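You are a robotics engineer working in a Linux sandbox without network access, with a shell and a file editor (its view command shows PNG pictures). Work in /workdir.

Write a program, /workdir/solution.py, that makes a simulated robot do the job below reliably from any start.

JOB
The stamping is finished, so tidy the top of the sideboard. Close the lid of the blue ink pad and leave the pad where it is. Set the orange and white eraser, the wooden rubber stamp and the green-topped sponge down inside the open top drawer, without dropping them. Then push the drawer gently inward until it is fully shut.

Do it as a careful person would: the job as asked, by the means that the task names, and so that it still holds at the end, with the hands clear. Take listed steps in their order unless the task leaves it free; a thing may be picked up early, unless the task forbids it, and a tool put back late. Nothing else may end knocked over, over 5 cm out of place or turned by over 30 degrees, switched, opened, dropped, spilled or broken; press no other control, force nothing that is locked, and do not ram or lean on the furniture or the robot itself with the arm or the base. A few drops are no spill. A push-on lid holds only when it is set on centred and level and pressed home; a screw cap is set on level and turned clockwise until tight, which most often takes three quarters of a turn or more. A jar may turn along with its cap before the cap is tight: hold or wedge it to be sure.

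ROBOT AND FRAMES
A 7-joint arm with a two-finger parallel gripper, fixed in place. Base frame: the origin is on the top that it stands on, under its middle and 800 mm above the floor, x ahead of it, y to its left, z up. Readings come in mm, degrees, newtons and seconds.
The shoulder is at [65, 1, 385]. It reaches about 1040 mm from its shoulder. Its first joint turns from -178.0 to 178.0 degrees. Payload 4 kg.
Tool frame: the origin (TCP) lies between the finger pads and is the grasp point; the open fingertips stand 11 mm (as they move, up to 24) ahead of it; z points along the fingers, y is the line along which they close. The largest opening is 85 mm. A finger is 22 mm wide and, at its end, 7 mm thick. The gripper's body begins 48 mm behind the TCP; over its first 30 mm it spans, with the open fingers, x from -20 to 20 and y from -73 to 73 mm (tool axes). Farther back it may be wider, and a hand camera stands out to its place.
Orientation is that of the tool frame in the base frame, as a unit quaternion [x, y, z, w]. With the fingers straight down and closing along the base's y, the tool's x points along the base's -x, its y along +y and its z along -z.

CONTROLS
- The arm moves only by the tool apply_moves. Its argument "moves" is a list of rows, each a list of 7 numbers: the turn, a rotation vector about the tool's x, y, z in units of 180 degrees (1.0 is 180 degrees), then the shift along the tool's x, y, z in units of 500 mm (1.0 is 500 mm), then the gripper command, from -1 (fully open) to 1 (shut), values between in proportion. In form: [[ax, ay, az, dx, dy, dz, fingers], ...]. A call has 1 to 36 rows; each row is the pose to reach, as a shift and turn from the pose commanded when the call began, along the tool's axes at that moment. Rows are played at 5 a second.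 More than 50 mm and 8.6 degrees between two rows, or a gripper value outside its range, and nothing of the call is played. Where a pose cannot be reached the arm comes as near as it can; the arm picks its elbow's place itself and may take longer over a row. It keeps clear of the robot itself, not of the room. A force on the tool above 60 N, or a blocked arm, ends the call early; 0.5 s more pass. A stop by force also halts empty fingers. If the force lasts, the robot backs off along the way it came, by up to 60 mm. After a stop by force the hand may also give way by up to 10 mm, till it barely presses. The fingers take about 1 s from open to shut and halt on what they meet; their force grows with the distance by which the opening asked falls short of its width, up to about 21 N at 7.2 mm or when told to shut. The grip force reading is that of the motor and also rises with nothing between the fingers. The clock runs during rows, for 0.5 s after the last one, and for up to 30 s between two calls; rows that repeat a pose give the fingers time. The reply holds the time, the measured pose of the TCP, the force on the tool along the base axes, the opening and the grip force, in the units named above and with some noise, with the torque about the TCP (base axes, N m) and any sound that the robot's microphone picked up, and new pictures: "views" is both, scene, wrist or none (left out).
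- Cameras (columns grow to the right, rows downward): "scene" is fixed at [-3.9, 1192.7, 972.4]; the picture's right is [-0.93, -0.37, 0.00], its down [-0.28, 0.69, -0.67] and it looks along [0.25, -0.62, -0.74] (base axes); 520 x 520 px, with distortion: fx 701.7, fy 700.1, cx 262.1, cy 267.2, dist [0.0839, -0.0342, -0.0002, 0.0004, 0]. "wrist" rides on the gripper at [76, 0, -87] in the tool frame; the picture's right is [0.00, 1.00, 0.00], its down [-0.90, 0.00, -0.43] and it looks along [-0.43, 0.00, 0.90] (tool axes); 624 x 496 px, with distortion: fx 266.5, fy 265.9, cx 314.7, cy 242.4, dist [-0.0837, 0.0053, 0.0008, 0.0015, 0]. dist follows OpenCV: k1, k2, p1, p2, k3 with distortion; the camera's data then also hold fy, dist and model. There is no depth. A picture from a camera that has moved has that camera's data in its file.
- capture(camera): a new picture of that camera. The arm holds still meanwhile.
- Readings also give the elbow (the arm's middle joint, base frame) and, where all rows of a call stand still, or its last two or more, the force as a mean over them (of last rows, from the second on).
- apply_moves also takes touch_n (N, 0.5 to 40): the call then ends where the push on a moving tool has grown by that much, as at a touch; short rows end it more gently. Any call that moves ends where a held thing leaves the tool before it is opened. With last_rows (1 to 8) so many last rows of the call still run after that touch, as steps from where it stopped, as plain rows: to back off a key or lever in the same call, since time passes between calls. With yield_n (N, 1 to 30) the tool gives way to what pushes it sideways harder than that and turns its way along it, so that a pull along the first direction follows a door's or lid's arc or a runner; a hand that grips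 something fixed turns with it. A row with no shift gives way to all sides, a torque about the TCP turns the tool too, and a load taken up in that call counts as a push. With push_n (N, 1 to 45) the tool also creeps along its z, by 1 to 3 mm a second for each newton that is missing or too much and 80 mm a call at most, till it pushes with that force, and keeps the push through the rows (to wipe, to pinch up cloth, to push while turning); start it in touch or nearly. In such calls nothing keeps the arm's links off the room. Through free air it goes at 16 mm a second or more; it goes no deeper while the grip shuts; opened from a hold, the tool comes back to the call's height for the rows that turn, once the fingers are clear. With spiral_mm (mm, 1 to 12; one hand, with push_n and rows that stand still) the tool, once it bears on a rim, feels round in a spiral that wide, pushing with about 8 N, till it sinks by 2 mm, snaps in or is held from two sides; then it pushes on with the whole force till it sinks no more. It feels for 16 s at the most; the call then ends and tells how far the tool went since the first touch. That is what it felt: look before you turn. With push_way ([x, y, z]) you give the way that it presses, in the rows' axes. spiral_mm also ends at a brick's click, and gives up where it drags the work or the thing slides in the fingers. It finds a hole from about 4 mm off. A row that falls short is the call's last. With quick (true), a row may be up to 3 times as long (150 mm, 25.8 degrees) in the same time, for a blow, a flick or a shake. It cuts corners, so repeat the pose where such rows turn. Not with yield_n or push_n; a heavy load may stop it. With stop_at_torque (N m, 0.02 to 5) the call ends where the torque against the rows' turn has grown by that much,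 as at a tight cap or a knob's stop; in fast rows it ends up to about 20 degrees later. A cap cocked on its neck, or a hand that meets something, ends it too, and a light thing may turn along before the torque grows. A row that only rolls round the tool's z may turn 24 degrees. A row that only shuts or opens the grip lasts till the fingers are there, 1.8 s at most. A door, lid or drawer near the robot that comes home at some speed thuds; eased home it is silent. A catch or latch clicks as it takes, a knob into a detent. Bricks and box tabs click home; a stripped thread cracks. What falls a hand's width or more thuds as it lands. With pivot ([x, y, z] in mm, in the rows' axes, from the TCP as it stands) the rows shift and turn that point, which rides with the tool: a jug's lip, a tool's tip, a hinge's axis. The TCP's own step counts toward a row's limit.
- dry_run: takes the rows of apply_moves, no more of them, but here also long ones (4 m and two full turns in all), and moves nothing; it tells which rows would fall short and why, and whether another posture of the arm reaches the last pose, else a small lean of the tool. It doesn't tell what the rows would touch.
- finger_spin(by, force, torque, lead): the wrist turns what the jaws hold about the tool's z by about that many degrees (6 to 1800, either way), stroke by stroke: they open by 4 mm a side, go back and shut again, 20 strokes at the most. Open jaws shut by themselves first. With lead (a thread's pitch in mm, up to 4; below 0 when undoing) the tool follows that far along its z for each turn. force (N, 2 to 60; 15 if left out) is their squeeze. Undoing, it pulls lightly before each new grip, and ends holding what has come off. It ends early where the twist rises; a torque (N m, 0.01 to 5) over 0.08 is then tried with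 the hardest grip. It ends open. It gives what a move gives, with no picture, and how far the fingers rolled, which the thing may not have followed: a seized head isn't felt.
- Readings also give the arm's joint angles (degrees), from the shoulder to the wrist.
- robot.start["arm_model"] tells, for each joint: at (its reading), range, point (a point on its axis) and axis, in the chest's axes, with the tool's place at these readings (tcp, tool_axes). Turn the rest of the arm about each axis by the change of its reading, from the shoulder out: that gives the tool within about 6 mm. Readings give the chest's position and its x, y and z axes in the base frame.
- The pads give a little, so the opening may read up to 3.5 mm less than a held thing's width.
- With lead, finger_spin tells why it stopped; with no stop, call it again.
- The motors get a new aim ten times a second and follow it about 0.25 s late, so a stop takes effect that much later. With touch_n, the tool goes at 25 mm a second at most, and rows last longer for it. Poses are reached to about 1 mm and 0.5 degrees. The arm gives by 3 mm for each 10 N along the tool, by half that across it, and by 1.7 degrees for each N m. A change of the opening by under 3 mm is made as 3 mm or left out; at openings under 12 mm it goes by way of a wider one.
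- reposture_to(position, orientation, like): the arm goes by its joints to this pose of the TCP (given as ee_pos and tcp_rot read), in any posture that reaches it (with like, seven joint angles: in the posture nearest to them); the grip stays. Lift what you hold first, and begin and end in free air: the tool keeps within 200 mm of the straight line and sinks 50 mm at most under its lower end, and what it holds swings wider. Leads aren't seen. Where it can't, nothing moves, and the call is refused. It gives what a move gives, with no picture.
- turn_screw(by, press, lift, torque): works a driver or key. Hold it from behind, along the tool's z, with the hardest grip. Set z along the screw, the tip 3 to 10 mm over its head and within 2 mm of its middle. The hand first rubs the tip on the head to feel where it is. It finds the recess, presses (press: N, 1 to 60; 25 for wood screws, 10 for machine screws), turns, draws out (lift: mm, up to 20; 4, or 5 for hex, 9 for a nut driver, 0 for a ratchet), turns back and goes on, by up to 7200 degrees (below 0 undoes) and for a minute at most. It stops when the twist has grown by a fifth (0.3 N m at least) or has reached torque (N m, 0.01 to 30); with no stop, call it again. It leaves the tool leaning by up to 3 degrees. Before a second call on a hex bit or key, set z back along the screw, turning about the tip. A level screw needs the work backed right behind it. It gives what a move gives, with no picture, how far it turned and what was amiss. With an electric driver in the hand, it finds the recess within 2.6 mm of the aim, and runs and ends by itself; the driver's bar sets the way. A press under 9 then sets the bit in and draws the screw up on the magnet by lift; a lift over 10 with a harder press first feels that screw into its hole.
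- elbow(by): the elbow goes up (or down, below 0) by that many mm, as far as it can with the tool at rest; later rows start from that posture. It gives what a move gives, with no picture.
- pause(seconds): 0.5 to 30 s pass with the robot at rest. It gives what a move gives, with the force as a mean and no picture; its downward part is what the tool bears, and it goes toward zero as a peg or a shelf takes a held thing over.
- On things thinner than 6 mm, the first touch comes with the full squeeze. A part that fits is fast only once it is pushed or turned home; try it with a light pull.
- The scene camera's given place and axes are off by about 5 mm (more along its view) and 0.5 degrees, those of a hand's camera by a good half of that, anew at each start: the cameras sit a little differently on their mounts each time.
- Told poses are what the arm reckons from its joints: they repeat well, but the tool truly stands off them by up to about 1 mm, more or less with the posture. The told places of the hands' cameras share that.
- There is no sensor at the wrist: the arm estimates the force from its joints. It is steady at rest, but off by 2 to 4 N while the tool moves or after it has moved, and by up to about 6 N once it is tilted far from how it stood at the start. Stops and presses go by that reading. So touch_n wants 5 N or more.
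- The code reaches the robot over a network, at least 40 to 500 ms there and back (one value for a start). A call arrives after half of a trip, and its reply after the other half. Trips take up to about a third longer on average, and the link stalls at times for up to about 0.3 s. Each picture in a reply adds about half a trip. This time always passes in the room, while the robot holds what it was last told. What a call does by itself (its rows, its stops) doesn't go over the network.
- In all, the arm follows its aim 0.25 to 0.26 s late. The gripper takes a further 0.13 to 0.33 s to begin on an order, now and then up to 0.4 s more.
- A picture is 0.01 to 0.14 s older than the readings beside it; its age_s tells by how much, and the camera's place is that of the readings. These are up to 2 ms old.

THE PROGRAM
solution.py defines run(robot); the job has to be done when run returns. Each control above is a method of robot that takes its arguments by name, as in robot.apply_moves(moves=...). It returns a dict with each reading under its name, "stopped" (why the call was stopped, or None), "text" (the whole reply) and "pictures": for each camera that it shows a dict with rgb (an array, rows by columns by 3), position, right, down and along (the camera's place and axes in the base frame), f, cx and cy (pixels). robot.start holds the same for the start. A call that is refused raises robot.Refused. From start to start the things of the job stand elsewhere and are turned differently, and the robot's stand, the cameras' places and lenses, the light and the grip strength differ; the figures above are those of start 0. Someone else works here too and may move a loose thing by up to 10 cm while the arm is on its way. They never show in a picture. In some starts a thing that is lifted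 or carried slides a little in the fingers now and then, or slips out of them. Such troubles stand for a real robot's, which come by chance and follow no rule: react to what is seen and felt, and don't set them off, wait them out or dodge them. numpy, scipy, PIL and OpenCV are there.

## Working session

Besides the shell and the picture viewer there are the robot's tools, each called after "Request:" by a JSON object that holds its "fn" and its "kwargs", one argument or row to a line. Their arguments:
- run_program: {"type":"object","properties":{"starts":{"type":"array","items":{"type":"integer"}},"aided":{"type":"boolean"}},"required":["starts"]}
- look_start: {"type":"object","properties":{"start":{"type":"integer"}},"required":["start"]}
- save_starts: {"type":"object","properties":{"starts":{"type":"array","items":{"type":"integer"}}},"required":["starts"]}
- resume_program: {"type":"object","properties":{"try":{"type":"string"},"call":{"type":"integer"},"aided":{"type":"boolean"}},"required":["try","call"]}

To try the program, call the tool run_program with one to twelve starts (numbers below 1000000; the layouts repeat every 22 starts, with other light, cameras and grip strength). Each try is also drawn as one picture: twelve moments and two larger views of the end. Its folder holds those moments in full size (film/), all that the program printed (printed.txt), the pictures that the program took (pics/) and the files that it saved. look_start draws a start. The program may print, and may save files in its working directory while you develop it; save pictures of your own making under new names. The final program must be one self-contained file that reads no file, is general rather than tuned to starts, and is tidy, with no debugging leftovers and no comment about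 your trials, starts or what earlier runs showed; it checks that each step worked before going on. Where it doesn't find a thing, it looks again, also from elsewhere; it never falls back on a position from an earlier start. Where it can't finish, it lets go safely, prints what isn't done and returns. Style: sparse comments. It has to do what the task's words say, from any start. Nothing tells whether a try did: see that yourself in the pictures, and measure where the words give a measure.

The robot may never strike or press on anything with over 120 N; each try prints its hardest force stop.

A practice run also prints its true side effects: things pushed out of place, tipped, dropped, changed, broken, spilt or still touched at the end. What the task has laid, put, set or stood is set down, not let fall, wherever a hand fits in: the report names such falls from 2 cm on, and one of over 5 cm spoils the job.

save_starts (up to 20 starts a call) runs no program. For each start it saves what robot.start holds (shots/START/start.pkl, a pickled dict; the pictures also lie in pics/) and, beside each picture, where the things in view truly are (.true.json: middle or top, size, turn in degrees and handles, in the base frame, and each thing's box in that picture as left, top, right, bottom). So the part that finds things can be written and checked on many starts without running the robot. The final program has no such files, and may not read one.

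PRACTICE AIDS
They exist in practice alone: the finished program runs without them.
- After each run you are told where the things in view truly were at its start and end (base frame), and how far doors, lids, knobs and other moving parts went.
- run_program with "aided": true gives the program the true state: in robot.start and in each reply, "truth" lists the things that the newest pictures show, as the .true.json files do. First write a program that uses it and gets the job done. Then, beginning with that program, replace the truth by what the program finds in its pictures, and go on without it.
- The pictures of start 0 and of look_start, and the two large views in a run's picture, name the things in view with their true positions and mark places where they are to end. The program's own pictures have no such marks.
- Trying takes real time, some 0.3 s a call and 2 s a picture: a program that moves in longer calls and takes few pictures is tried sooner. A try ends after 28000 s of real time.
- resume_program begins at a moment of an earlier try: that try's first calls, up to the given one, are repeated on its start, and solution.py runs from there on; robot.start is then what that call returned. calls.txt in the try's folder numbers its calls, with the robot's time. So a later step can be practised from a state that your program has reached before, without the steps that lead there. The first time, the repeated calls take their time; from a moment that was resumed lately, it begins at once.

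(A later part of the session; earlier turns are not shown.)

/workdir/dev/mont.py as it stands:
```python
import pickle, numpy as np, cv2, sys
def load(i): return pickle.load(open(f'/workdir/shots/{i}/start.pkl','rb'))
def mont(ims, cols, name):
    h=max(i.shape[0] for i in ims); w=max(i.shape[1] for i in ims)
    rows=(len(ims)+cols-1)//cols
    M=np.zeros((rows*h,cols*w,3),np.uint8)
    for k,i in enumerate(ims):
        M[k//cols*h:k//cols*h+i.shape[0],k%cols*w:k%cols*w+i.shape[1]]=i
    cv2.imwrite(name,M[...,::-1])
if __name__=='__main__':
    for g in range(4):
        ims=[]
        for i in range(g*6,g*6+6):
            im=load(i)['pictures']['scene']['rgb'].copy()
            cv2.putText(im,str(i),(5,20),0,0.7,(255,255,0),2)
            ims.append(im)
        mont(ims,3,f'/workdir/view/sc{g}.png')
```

View /workdir/view/sc0.png

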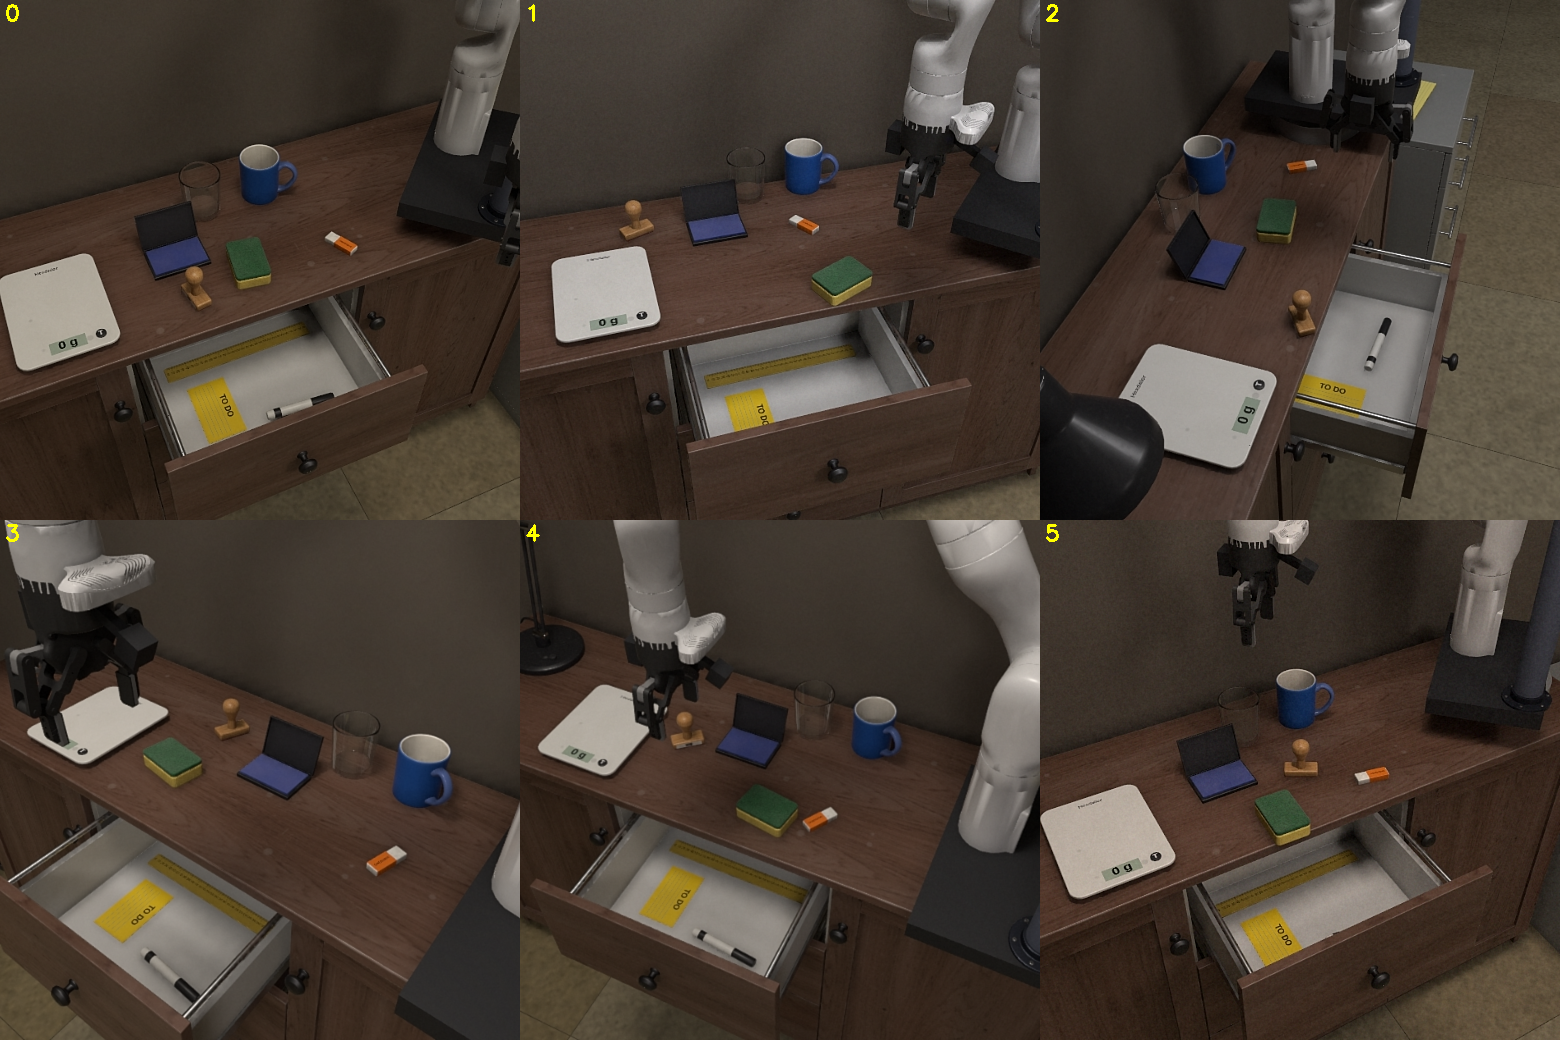

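View /workdir/view/sc1.png

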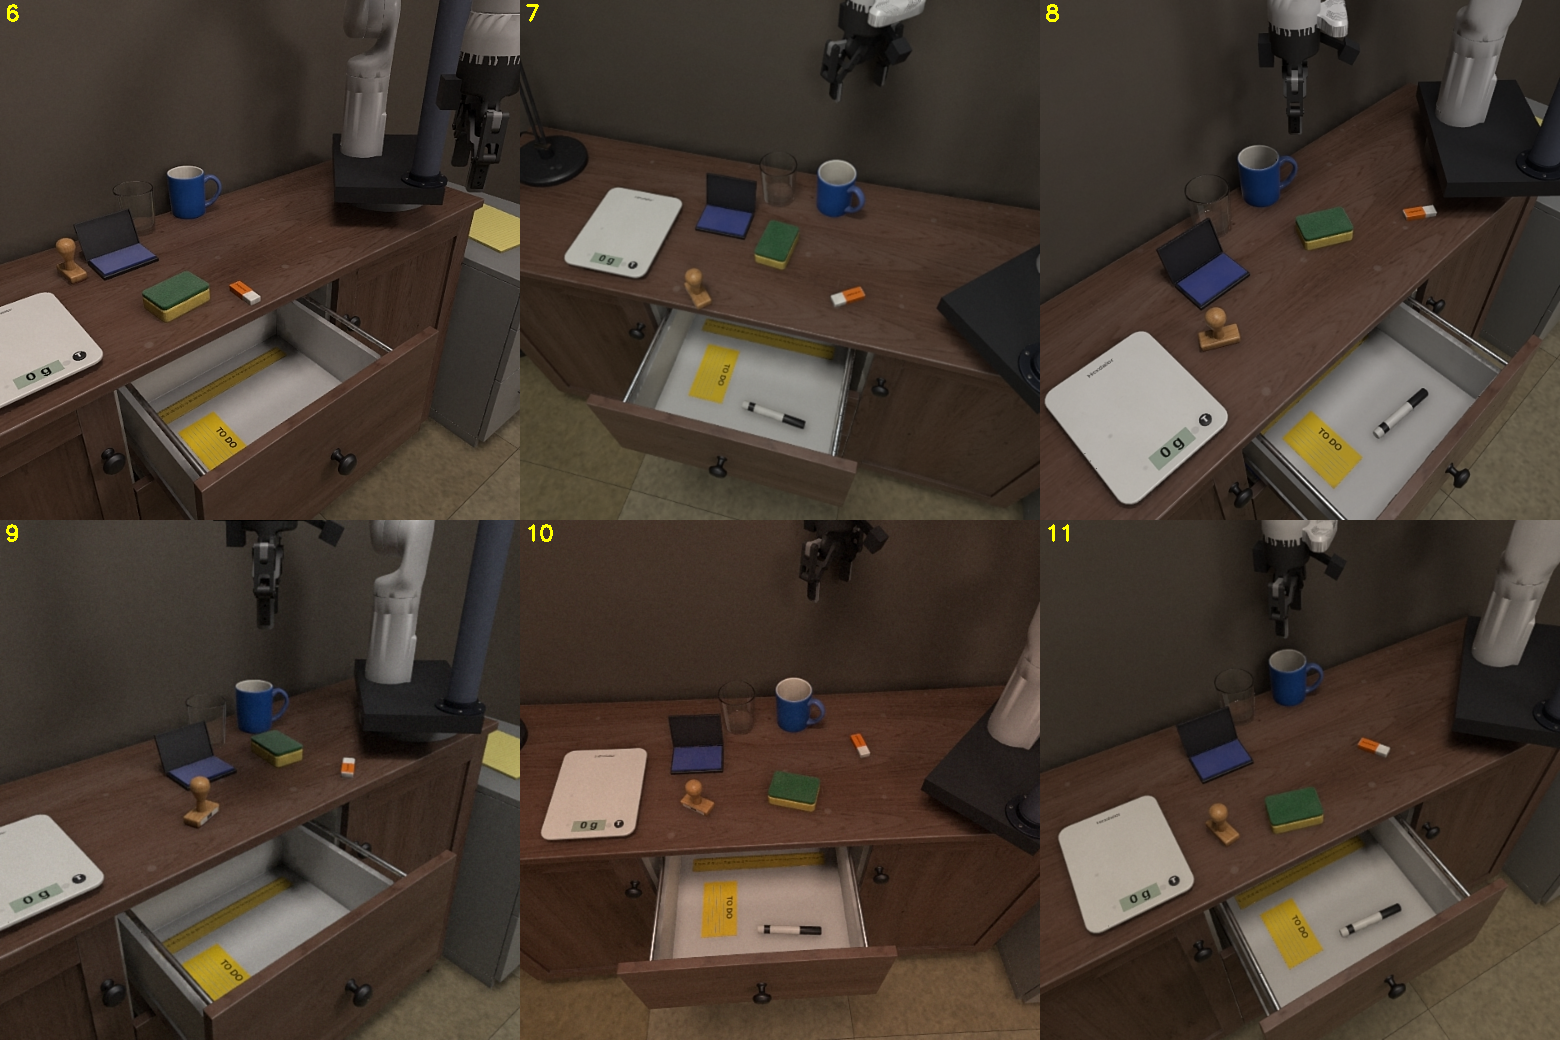

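View /workdir/view/sc2.png

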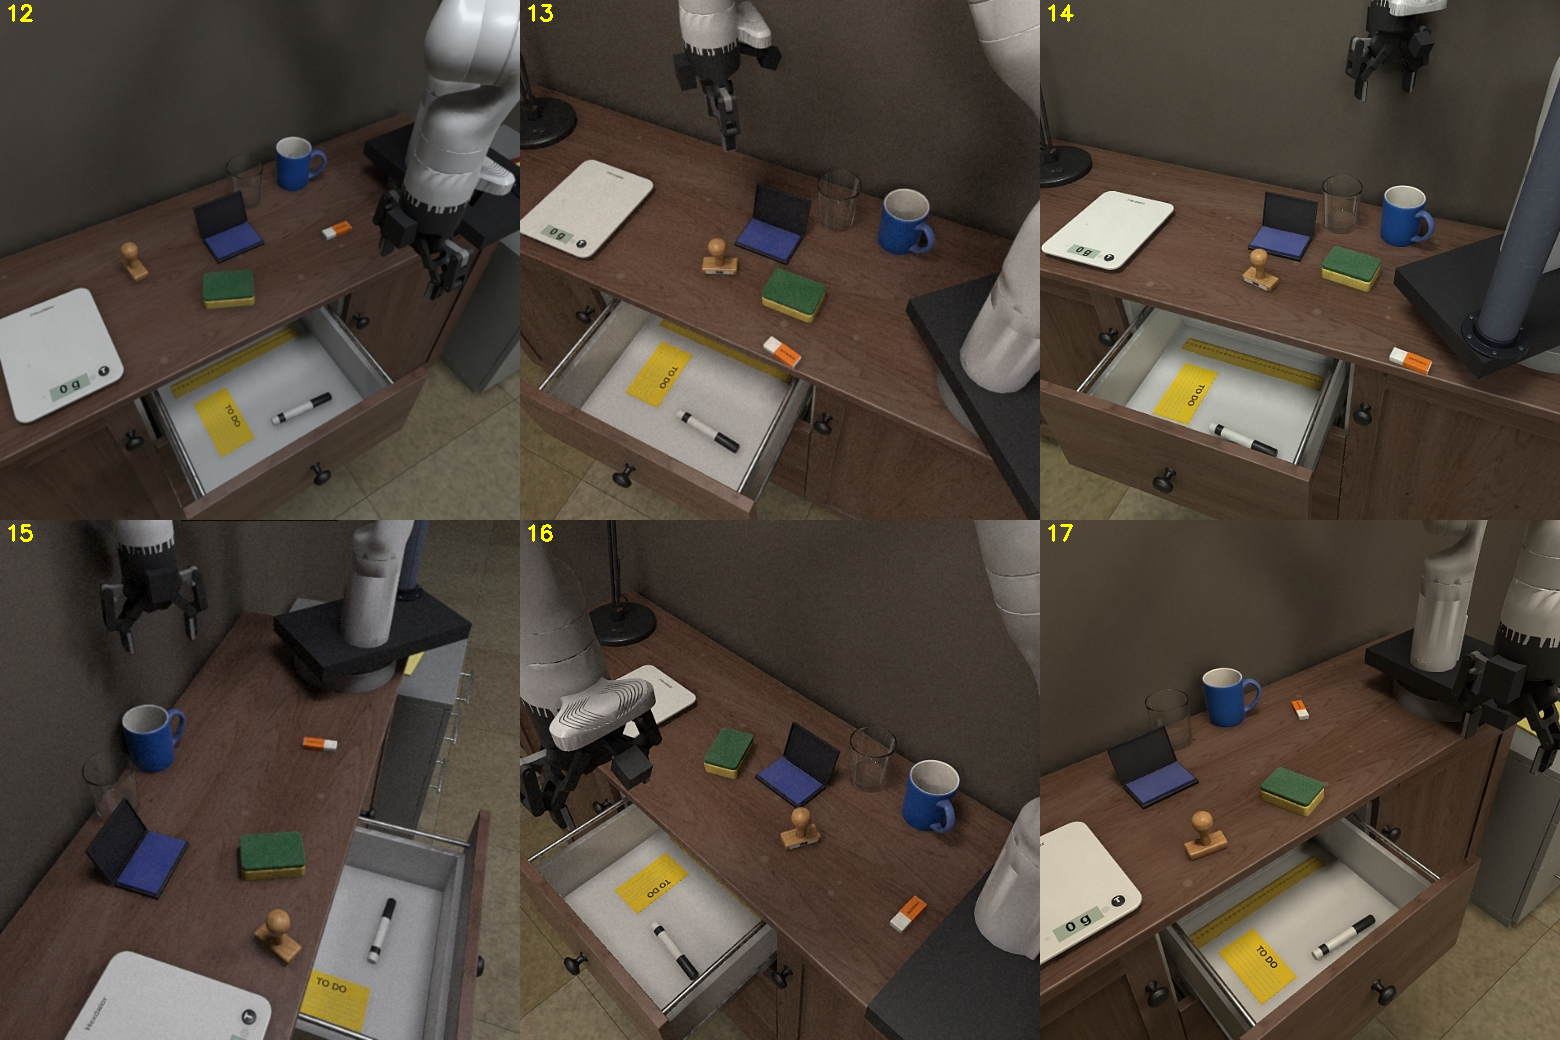

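View /workdir/view/sc3.png

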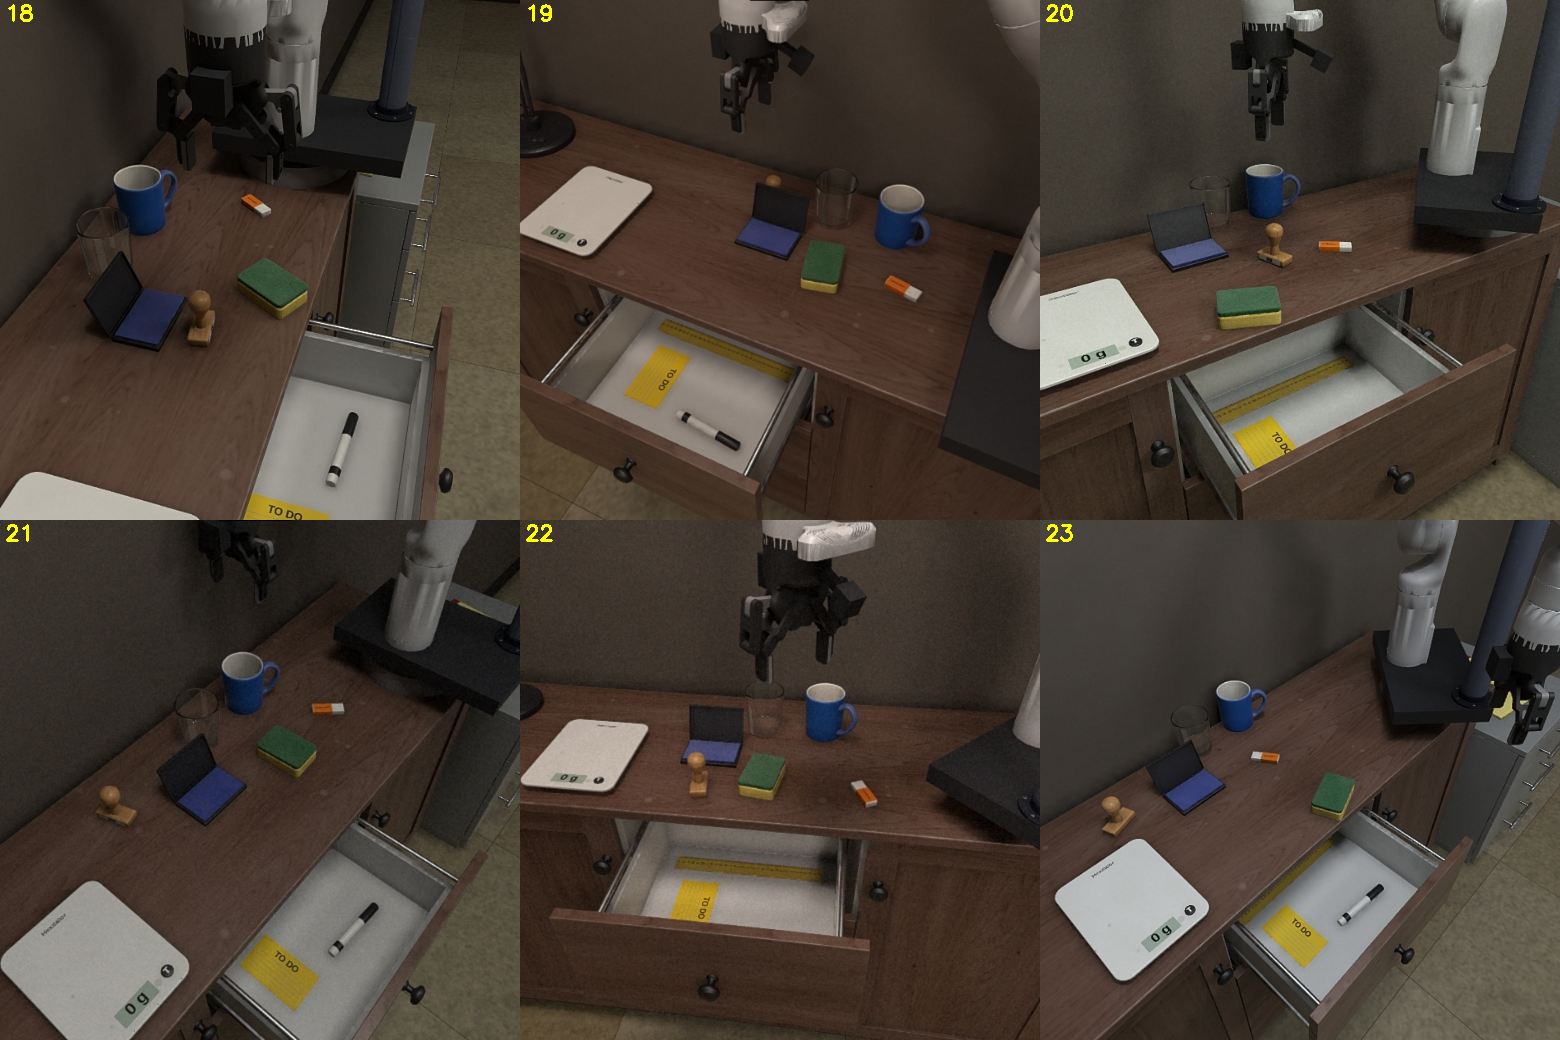

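```bash
cd /workdir
cat > dev/base.py <<'E'
import numpy as np, cv2, pickle
from scipy.spatial.transform import Rotation as Rot

def down(yaw):
    c, s = np.cos(yaw), np.sin(yaw)
    return np.array([[c, s, 0], [s, -c, 0], [0, 0, -1.0]])

class Arm:
    def __init__(s, robot):
        s.r = robot; s.grip = -1.0; s.take(robot.start); s.n=0
    def take(s, r):
        s.last = r
        if r.get('ee_pos') is not None:
            s.p = np.array(r['ee_pos'], float); s.R = Rot.from_quat(r['tcp_rot']).as_matrix()
        if r.get('truth') is not None: s.truth=r['truth']
        return r
    def rows(s, p, R, step=40, ang=8, grip=None, via=None):
        if grip is not None: s.grip = grip
        d = s.R.T @ (np.array(p, float) - s.p)
        rv = Rot.from_matrix(s.R.T @ R).as_rotvec()
        n = max(1, int(np.ceil(max(np.linalg.norm(d) / step, np.degrees(np.linalg.norm(rv)) / ang))))
        return [list(rv * k / n / np.pi) + list(d * k / n / 500) + [s.grip] for k in range(1, n + 1)]
    def go(s, p, R=None, step=40, ang=8, grip=None, **kw):
        R = s.R if R is None else R
        while True:
            rows = s.rows(p, R, step, ang, grip)
            r = s.take(s.r.apply_moves(moves=rows[:36], **(kw if len(rows)<=36 else {k:v for k,v in kw.items() if k!='views'})))
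            if len(rows) <= 36 or r['stopped']: return r
    def shot(s, name, cam='wrist'):
        r = s.r.capture(camera=cam)
        pickle.dump(dict(r, p=s.p, R=s.R), open(name + '.pkl', 'wb'))
        return r
E
cat dev/base.py > solution.py; cat >> solution.py <<'E'

def run(robot):
    a = Arm(robot)
    print(robot.start.keys())
    T = {t['name']: t for t in (robot.start['truth']['things'] if isinstance(robot.start['truth'],dict) else robot.start['truth'])}
    print(T)
    v = np.array(T['top sideboard drawer']['axis']); v/=np.linalg.norm(v); u = np.array([v[1], -v[0], 0])
    O = np.array(T['top sideboard drawer inside']['top']); O[2]=0
    P = lambda a_, b, z: O + a_*u + b*v + [0,0,z]
    yaw = np.arctan2(u[1],u[0])
    r=a.go(a.p+[0,0,10], down(np.radians(100))); print(r['text'])
    r=a.go(P(0,-100,300), down(yaw)); print(r['text']); 
    r=a.shot('a'); print(r['text'], r.keys())
    Ry=lambda d: Rot.from_euler('y',d,degrees=True).as_matrix()
    r=a.go(P(-100,-150,250), down(yaw)@Ry(25)); print(r['text']); a.shot('b'); a.shot('bs','scene')
    r=a.go(P(-100,70,100), down(yaw)@Ry(15)); print(r['text']); a.shot('c'); a.shot('cs','scene')
    r=a.go(P(0,70,100), down(yaw)); print(r['text']); a.shot('d')
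    r=a.go(P(0,70,200), down(yaw))
    r=a.go(P(-200,-100,200), down(yaw)); print(r['text']); a.shot('e')
    pad=np.array(T['ink pad lid']['pivot'])
    r=a.go(pad+v*30+[0,0,150], down(yaw+np.pi/2)); print(r['text']); a.shot('f'); a.shot('fs','scene')
    st=np.array(T['rubber stamp']['centre'])
    r=a.go(st+[0,0,90], down(yaw)); print(r['text']); a.shot('g'); a.shot('gs','scene')
    r=a.go(st+[0,0,200], down(yaw))
    er=np.array(T['eraser']['centre'])
    for tilt in (0,10,20,30):
        rows=a.rows(er+[0,0,5], down(yaw)@Ry(-tilt), step=100, ang=30)
        r=robot.dry_run(moves=rows); print(tilt, r)
E
```

```text
(no output)
```

Request:
{"fn": "run_program", "kwargs": {
  "starts": [16],
  "aided": true
}}

```text
start 16: the program ran to its end; ended at 24 s after 25 calls; force stops 0; side effects: none; picture: runs/003_start16/film.png
truly, at the start (base frame, mm): ink pad lid middle [490.0, -94.0, 40.0], turned to 110.2 degrees (shut 0.0, open 180.0); eraser middle [179.0, 30.0, 6.0], turned 90.0 degrees; top sideboard drawer inside top [550.0, 197.0, -224.0], turned 180.0 degrees; rubber stamp middle [389.0, 40.0, 39.0], turned -116.0 degrees; sponge middle [614.0, -6.0, 16.0]; top sideboard drawer middle [550.0, 255.0, -170.0], slid to 220.0 (shut 0.0, open 308.0)
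truly, at the end (base frame, mm): ink pad lid middle [490.0, -94.0, 40.0], turned to 110.2 degrees (shut 0.0, open 180.0); eraser middle [179.0, 30.0, 6.0], turned 90.0 degrees; top sideboard drawer inside top [550.0, 197.0, -224.0], turned 180.0 degrees; rubber stamp middle [389.0, 40.0, 39.0], turned -116.0 degrees; sponge middle [614.0, -6.0, 16.0]; top sideboard drawer middle [550.0, 255.0, -170.0], slid to 220.0 (shut 0.0, open 308.0); ink pad middle [490.0, -40.0, 6.0], turned 90.0 degrees; tumbler middle [400.0, -150.0, 46.0], turned 180.0 degrees; mug middle [260.0, -140.0, 48.0], turned 150.0 degrees
truly, parts that move: ink pad lid turns from 0 (shut) to 180 (open) degrees: 110.2 at the start, 110.2 to 110.2 on the way, 110.2 at the end; top sideboard drawer slides from 0 (shut) to 308 (open) mm: 220 at the start, 220 to 220 on the way, 220 at the end; letter scale tare button slides from 0 (shut) to 2 (open) mm: -0 at the start, -0 to -0 on the way, -0 at the end
aw': 180.0}, {'name': 'rubber stamp', 'centre': [389.0, 40.0, 39.0], 'size': [62.0, 32.0, 78.0], 'yaw': -116.0, 'tilt': 0, 'foot_top_z': [0.0, 78.0], 'handles': [[389.0, 40.0, 61.0]]}, {'name': 'sponge', 'centre': [614.0, -6.0, 16.0], 'corners': [[622.0, 47.0, 3.0], [568.0, 22.0, 3.0], [606.0, -59.0, 17.0], [660.0, -34.0, 3.0]], 'top_z': 32.0}, {'name': 'top sideboard drawer', 'centre': [550.0, 255.0, -170.0], 'handles': [[550.0, 411.0, -140.0]], 'moves': 'slides', 'axis': [0.0, 1.0, 0.0], 'now': 220.0, 'shut_open': [0.0, 308.0]}, {'name': 'ink pad', 'centre': [490.0, -40.0, 6.0], 'size': [72.0, 110.0, 12.0], 'yaw': 90.0, 'tilt': 0, 'foot_top_z': [0.0, 12.0]}, {'name': 'tumbler', 'centre': [400.0, -150.0, 46.0], 'size': [80.0, 78.0, 92.0], 'yaw': 180.0, 'tilt': 0, 'foot_top_z': [0.0, 92.0]}, {'name':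 'mug', 'centre': [260.0, -140.0, 48.0], 'size': [116.0, 78.0, 95.0], 'yaw': 150.0, 'tilt': 0, 'foot_top_z': [0.0, 95.0], 'handles': [[214.0, -113.0, 56.0]]}], 'pictures': {}}
30 {'stopped': None, 'text': 'every row is in reach', 'every row is in reach': '', 'truth': [{'name': 'ink pad lid', 'centre': [490.0, -94.0, 40.0], 'handles': [[490.0, -105.0, 74.0]], 'moves': 'turns', 'axis': [1.0, 0.0, 0.0], 'pivot': [490.0, -76.0, 8.0], 'now': 110.2, 'shut_open': [0.0, 180.0]}, {'name': 'eraser', 'centre': [179.0, 30.0, 6.0], 'size': [62.0, 22.0, 12.0], 'yaw': 90.0, 'tilt': 0, 'foot_top_z': [0.0, 12.0]}, {'name': 'top sideboard drawer inside', 'top': [550.0, 197.0, -224.0], 'size': [371.0, 319.0], 'yaw': 180.0}, {'name': 'rubber stamp', 'centre': [389.0, 40.0, 39.0], 'size': [62.0, 32.0, 78.0], 'yaw': -116.0, 'tilt': 0, 'foot_top_z': [0.0, 78.0], 'handles': [[389.0, 40.0, 61.0]]}, {'name': 'sponge', 'centre': [614.0, -6.0, 16.0], 'corners': [[622.0, 47.0, 3.0], [568.0, 22.0, 3.0], [606.0, -59.0, 17.0], [660.0, -34.0, 3.0]], 'top_z': 32.0}, {'name': 'top sideboard drawer', 'centre': [550.0, 255.0, -170.0], 'handles': [[550.0, 411.0, -140.0]], 'moves': 'slides', 'axis': [0.0, 1.0, 0.0], 'now': 220.0, 'shut_open': [0.0, 308.0]}, {'name': 'ink pad', 'centre': [490.0, -40.0, 6.0], 'size': [72.0, 110.0, 12.0], 'yaw': 90.0, 'tilt': 0, 'foot_top_z': [0.0, 12.0]}, {'name': 'tumbler', 'centre': [400.0, -150.0, 46.0], 'size': [80.0, 78.0, 92.0], 'yaw': 180.0, 'tilt': 0, 'foot_top_z': [0.0, 92.0]}, {'name': 'mug', 'centre': [260.0, -140.0, 48.0], 'size': [116.0, 78.0, 95.0], 'yaw': 150.0, 'tilt': 0, 'foot_top_z': [0.0, 95.0], 'handles': [[214.0, -113.0, 56.0]]}], 'pictures': {}}
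```

```bash
cd /workdir; ls runs/003_start16 runs/003_start16/*/; cut -c1-260 runs/003_start16/printed.txt | grep -v -E "^(chest|torque|opening|gripper_force)" | tail -75; cat runs/003_start16/calls.txt | cut -c1-150 | head -30
```

```text
runs/003_start16:
a.pkl
b.pkl
bs.pkl
c.pkl
calls.txt
cs.pkl
d.pkl
e.pkl
f.pkl
film
film.png
fs.pkl
g.pkl
gs.pkl
pics
printed.txt
solution.py

runs/003_start16/film/:
00_0s.png
01_6s.png
02_6s.png
03_8s.png
04_11s.png
05_11s.png
06_19s.png
07_19s.png
08_19s.png
09_22s.png
10_22s.png
11_24s.png

runs/003_start16/pics/:
000_scene.json
000_scene.png
000_wrist.json
000_wrist.png
004_wrist.json
004_wrist.png
006_wrist.json
006_wrist.png
007_scene.json
007_scene.png
009_wrist.json
009_wrist.png
010_scene.json
010_scene.png
012_wrist.json
012_wrist.png
015_wrist.json
015_wrist.png
018_wrist.json
018_wrist.png
019_scene.json
019_scene.png
021_wrist.json
021_wrist.png
022_scene.json
022_scene.png
dict_keys(['stopped', 'text', 'time', 'ee_pos', 'tcp_rot', 'ft_force', 'torque', 'opening', 'gripper_force', 'joint angles', 'elbow', 'chest position', 'chest axes', 'truth', 'pictures', 'arm_model'])
{'ink pad lid': {'name': 'ink pad lid', 'centre': [490.0, -94.0, 40.0], 'handles': [[490.0, -105.0, 74.0]], 'moves': 'turns', 'axis': [1.0, 0.0, 0.0], 'pivot': [490.0, -76.0, 8.0], 'now': 110.2, 'shut_open': [0.0, 180.0]}, 'eraser': {'name': 'eraser', 'centre'
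time: 2.8
ee_pos: [425.4, 315.6, 320.2]
tcp_rot: [0.644, 0.765, -0.001, -0.002]
ft_force: [-0.4, 0.4, -0.5]
joint angles: [44.8, 27.7, 6.5, 86.4, -3.5, 66.2, 62.3]
elbow: [202.7, 134.0, 756.9]
joints allow a turn about the tool's z of: [290.0, -170.0]
time: 6.0
ee_pos: [551.2, 96.9, 300.5]
tcp_rot: [1.0, 0.002, 0.002, 0.001]
ft_force: [-0.9, 0.0, -0.3]
joint angles: [30.9, 33.0, 32.2, 85.6, -18.3, 66.6, 4.6]
elbow: [262.0, 114.1, 735.7]
joints allow a turn about the tool's z of: [210.0, -230.0]
taken dict_keys(['stopped', 'text', 'taken', 'truth', 'pictures'])
time: 7.8
ee_pos: [449.5, 47.3, 250.7]
tcp_rot: [0.976, 0.001, 0.217, -0.002]
ft_force: [-0.6, 0.9, 0.6]
joint angles: [34.1, 13.2, 28.8, 135.4, -23.9, 8.6, 15.7]
elbow: [146.1, 51.2, 794.1]
joints allow a turn about the tool's z of: [240.0, -260.0]
time: 10.3
ee_pos: [450.3, 267.7, 98.3]
tcp_rot: [0.992, -0.002, 0.129, 0.001]
ft_force: [-1.1, -0.3, 0.0]
joint angles: [58.2, 45.9, 25.5, 114.5, -36.3, 13.9, -7.2]
elbow: [225.0, 255.0, 676.1]
joints allow a turn about the tool's z of: [200.0, -280.0]
time: 11.8
ee_pos: [549.9, 266.9, 100.3]
tcp_rot: [1.0, 0.002, -0.001, 0.0]
ft_force: [-1.1, 0.4, -0.1]
joint angles: [37.9, 54.2, 17.1, 82.6, -19.4, 46.2, -13.8]
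elbow: [333.9, 206.0, 629.2]
joints allow a turn about the tool's z of: [190.0, -240.0]
time: 15.4
ee_pos: [348.5, 98.2, 200.9]
tcp_rot: [1.0, -0.003, 0.003, 0.003]
ft_force: [-2.0, -0.1, -1.0]
joint angles: [34.6, 20.2, 19.6, 129.9, -12.0, 31.4, -6.1]
elbow: [185.0, 79.1, 778.9]
joints allow a turn about the tool's z of: [240.0, -270.0]
time: 18.7
ee_pos: [490.1, -46.4, 157.1]
tcp_rot: [0.707, 0.707, -0.003, -0.002]
ft_force: [-0.3, 0.0, 0.2]
joint angles: [-11.1, 37.1, -7.1, 107.5, 7.5, 36.2, 89.3]
elbow: [307.1, -53.8, 720.9]
joints allow a turn about the tool's z of: [330.0, -140.0]
time: 22.1
ee_pos: [389.4, 39.9, 128.6]
tcp_rot: [1.0, -0.001, 0.002, -0.002]
ft_force: [-1.4, -0.5, -0.9]
joint angles: [18.0, 33.7, 15.4, 128.7, -25.7, 20.2, 19.1]
elbow: [285.0, 67.2, 734.0]
joints allow a turn about the tool's z of: [240.0, -250.0]
0 {'stopped': None, 'text': 'would fall short: row 2, 3, 4 (row 2: joint 4 at its end (1 is at the shoulder); short by 14.0 mm and 0.0 degrees; no clear posture reaches the last pose from here; it does with the tool turned by [-30.0, 0.0, 0.0] degrees about th
10 {'stopped': None, 'text': 'would fall short: row 3, 4 (row 3: joint 4 at its end (1 is at the shoulder); short by 38.0 mm and 1.0 degrees; no clear posture reaches the last pose from here; it does with the tool turned by [-10.0, 11.0, 2.0] degrees about the
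20 {'stopped': None, 'text': 'every row is in reach', 'every row is in reach': '', 'truth': [{'name': 'ink pad lid', 'centre': [490.0, -94.0, 40.0], 'handles': [[490.0, -105.0, 74.0]], 'moves': 'turns', 'axis': [1.0, 0.0, 0.0], 'pivot': [490.0, -76.0, 8.0], 'n
30 {'stopped': None, 'text': 'every row is in reach', 'every row is in reach': '', 'truth': [{'name': 'ink pad lid', 'centre': [490.0, -94.0, 40.0], 'handles': [[490.0, -105.0, 74.0]], 'moves': 'turns', 'axis': [1.0, 0.0, 0.0], 'pivot': [490.0, -76.0, 8.0], 'n
1 2.8 s apply_moves
2 6.0 s apply_moves
3 6.1 s capture
4 7.8 s apply_moves
5 7.8 s capture
6 8.0 s capture
7 10.3 s apply_moves
8 10.4 s capture
9 10.5 s capture
10 11.8 s apply_moves
11 11.9 s capture
12 13.3 s apply_moves
13 15.4 s apply_moves
14 15.5 s capture
15 18.7 s apply_moves
16 18.8 s capture
17 18.9 s capture
18 22.1 s apply_moves
19 22.1 s capture
20 22.3 s capture
21 23.5 s apply_moves
22 23.6 s dry_run
23 23.7 s dry_run
24 23.8 s dry_run
25 23.9 s dry_run
```

```bash
cd /workdir; cat > dev/m.py <<'E'
import sys, cv2, numpy as np
from mont import mont
# m.py out cols files...
ims=[cv2.imread(f)[...,::-1].copy() for f in sys.argv[3:]]
for i,f in zip(ims,sys.argv[3:]): cv2.putText(i,'/'.join(f.split('/')[-3:]).replace('/pics','')[:-4],(3,14),0,0.45,(255,255,0),1)
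mont(ims,int(sys.argv[2]),'/workdir/view/'+sys.argv[1]+'.png')
E
R=runs/003_start16/pics; python3 dev/m.py a 3 $R/004_wrist.png $R/006_wrist.png $R/009_wrist.png $R/012_wrist.png $R/015_wrist.png $R/018_wrist.png; python3 dev/m.py b 3 $R/021_wrist.png $R/022_scene.png $R/019_scene.png; python3 -c "
import pickle
for n in 'af':
  r=pickle.load(open(f'runs/003_start16/{n}.pkl','rb')); p=r['pictures']['wrist']; print({k:v for k,v in p.items() if k!='rgb'}, r['R'].T@(p['position']-r['p']))
"; grep -E "^(0|10) " runs/003_start16/printed.txt | cut -c1-420
```

```text
{'position': array([627.7,  96.6, 387.2]), 'right': array([ 0.0051, -1.    ,  0.0024]), 'down': array([-0.9041, -0.0037,  0.4272]), 'along': array([-0.4272, -0.0044, -0.9041]), 'f': 266.5, 'cx': 314.7, 'cy': 242.4, 'fy': 265.9, 'dist': array([-0.0837,  0.0053,  0.0008,  0.0015,  0.    ]), 'model': 'radial', 'age_s': 0.038} [ 76.8440249    0.77978028 -86.39223217]
{'position': array([491.4,  29.4, 244.2]), 'right': array([ 1.    ,  0.003 , -0.0068]), 'down': array([ 0.0056, -0.9022,  0.4312]), 'along': array([-0.0048, -0.4312, -0.9023]), 'f': 266.5, 'cx': 314.7, 'cy': 242.4, 'fy': 265.9, 'dist': array([-0.0837,  0.0053,  0.0008,  0.0015,  0.    ]), 'model': 'radial', 'age_s': 0.032} [ 75.67672267   0.68361336 -87.21414059]
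0 {'stopped': None, 'text': 'would fall short: row 2, 3, 4 (row 2: joint 4 at its end (1 is at the shoulder); short by 14.0 mm and 0.0 degrees; no clear posture reaches the last pose from here; it does with the tool turned by [-30.0, 0.0, 0.0] degrees about the base axes)', 'would fall short': 'row 2, 3, 4 (row 2: joint 4 at its end (1 is at the shoulder); short by 14.0 mm and 0.0 degrees; no clear posture reaches th
10 {'stopped': None, 'text': 'would fall short: row 3, 4 (row 3: joint 4 at its end (1 is at the shoulder); short by 38.0 mm and 1.0 degrees; no clear posture reaches the last pose from here; it does with the tool turned by [-10.0, 11.0, 2.0] degrees about the base axes)', 'would fall short': 'row 3, 4 (row 3: joint 4 at its end (1 is at the shoulder); short by 38.0 mm and 1.0 degrees; no clear posture reaches the la
```

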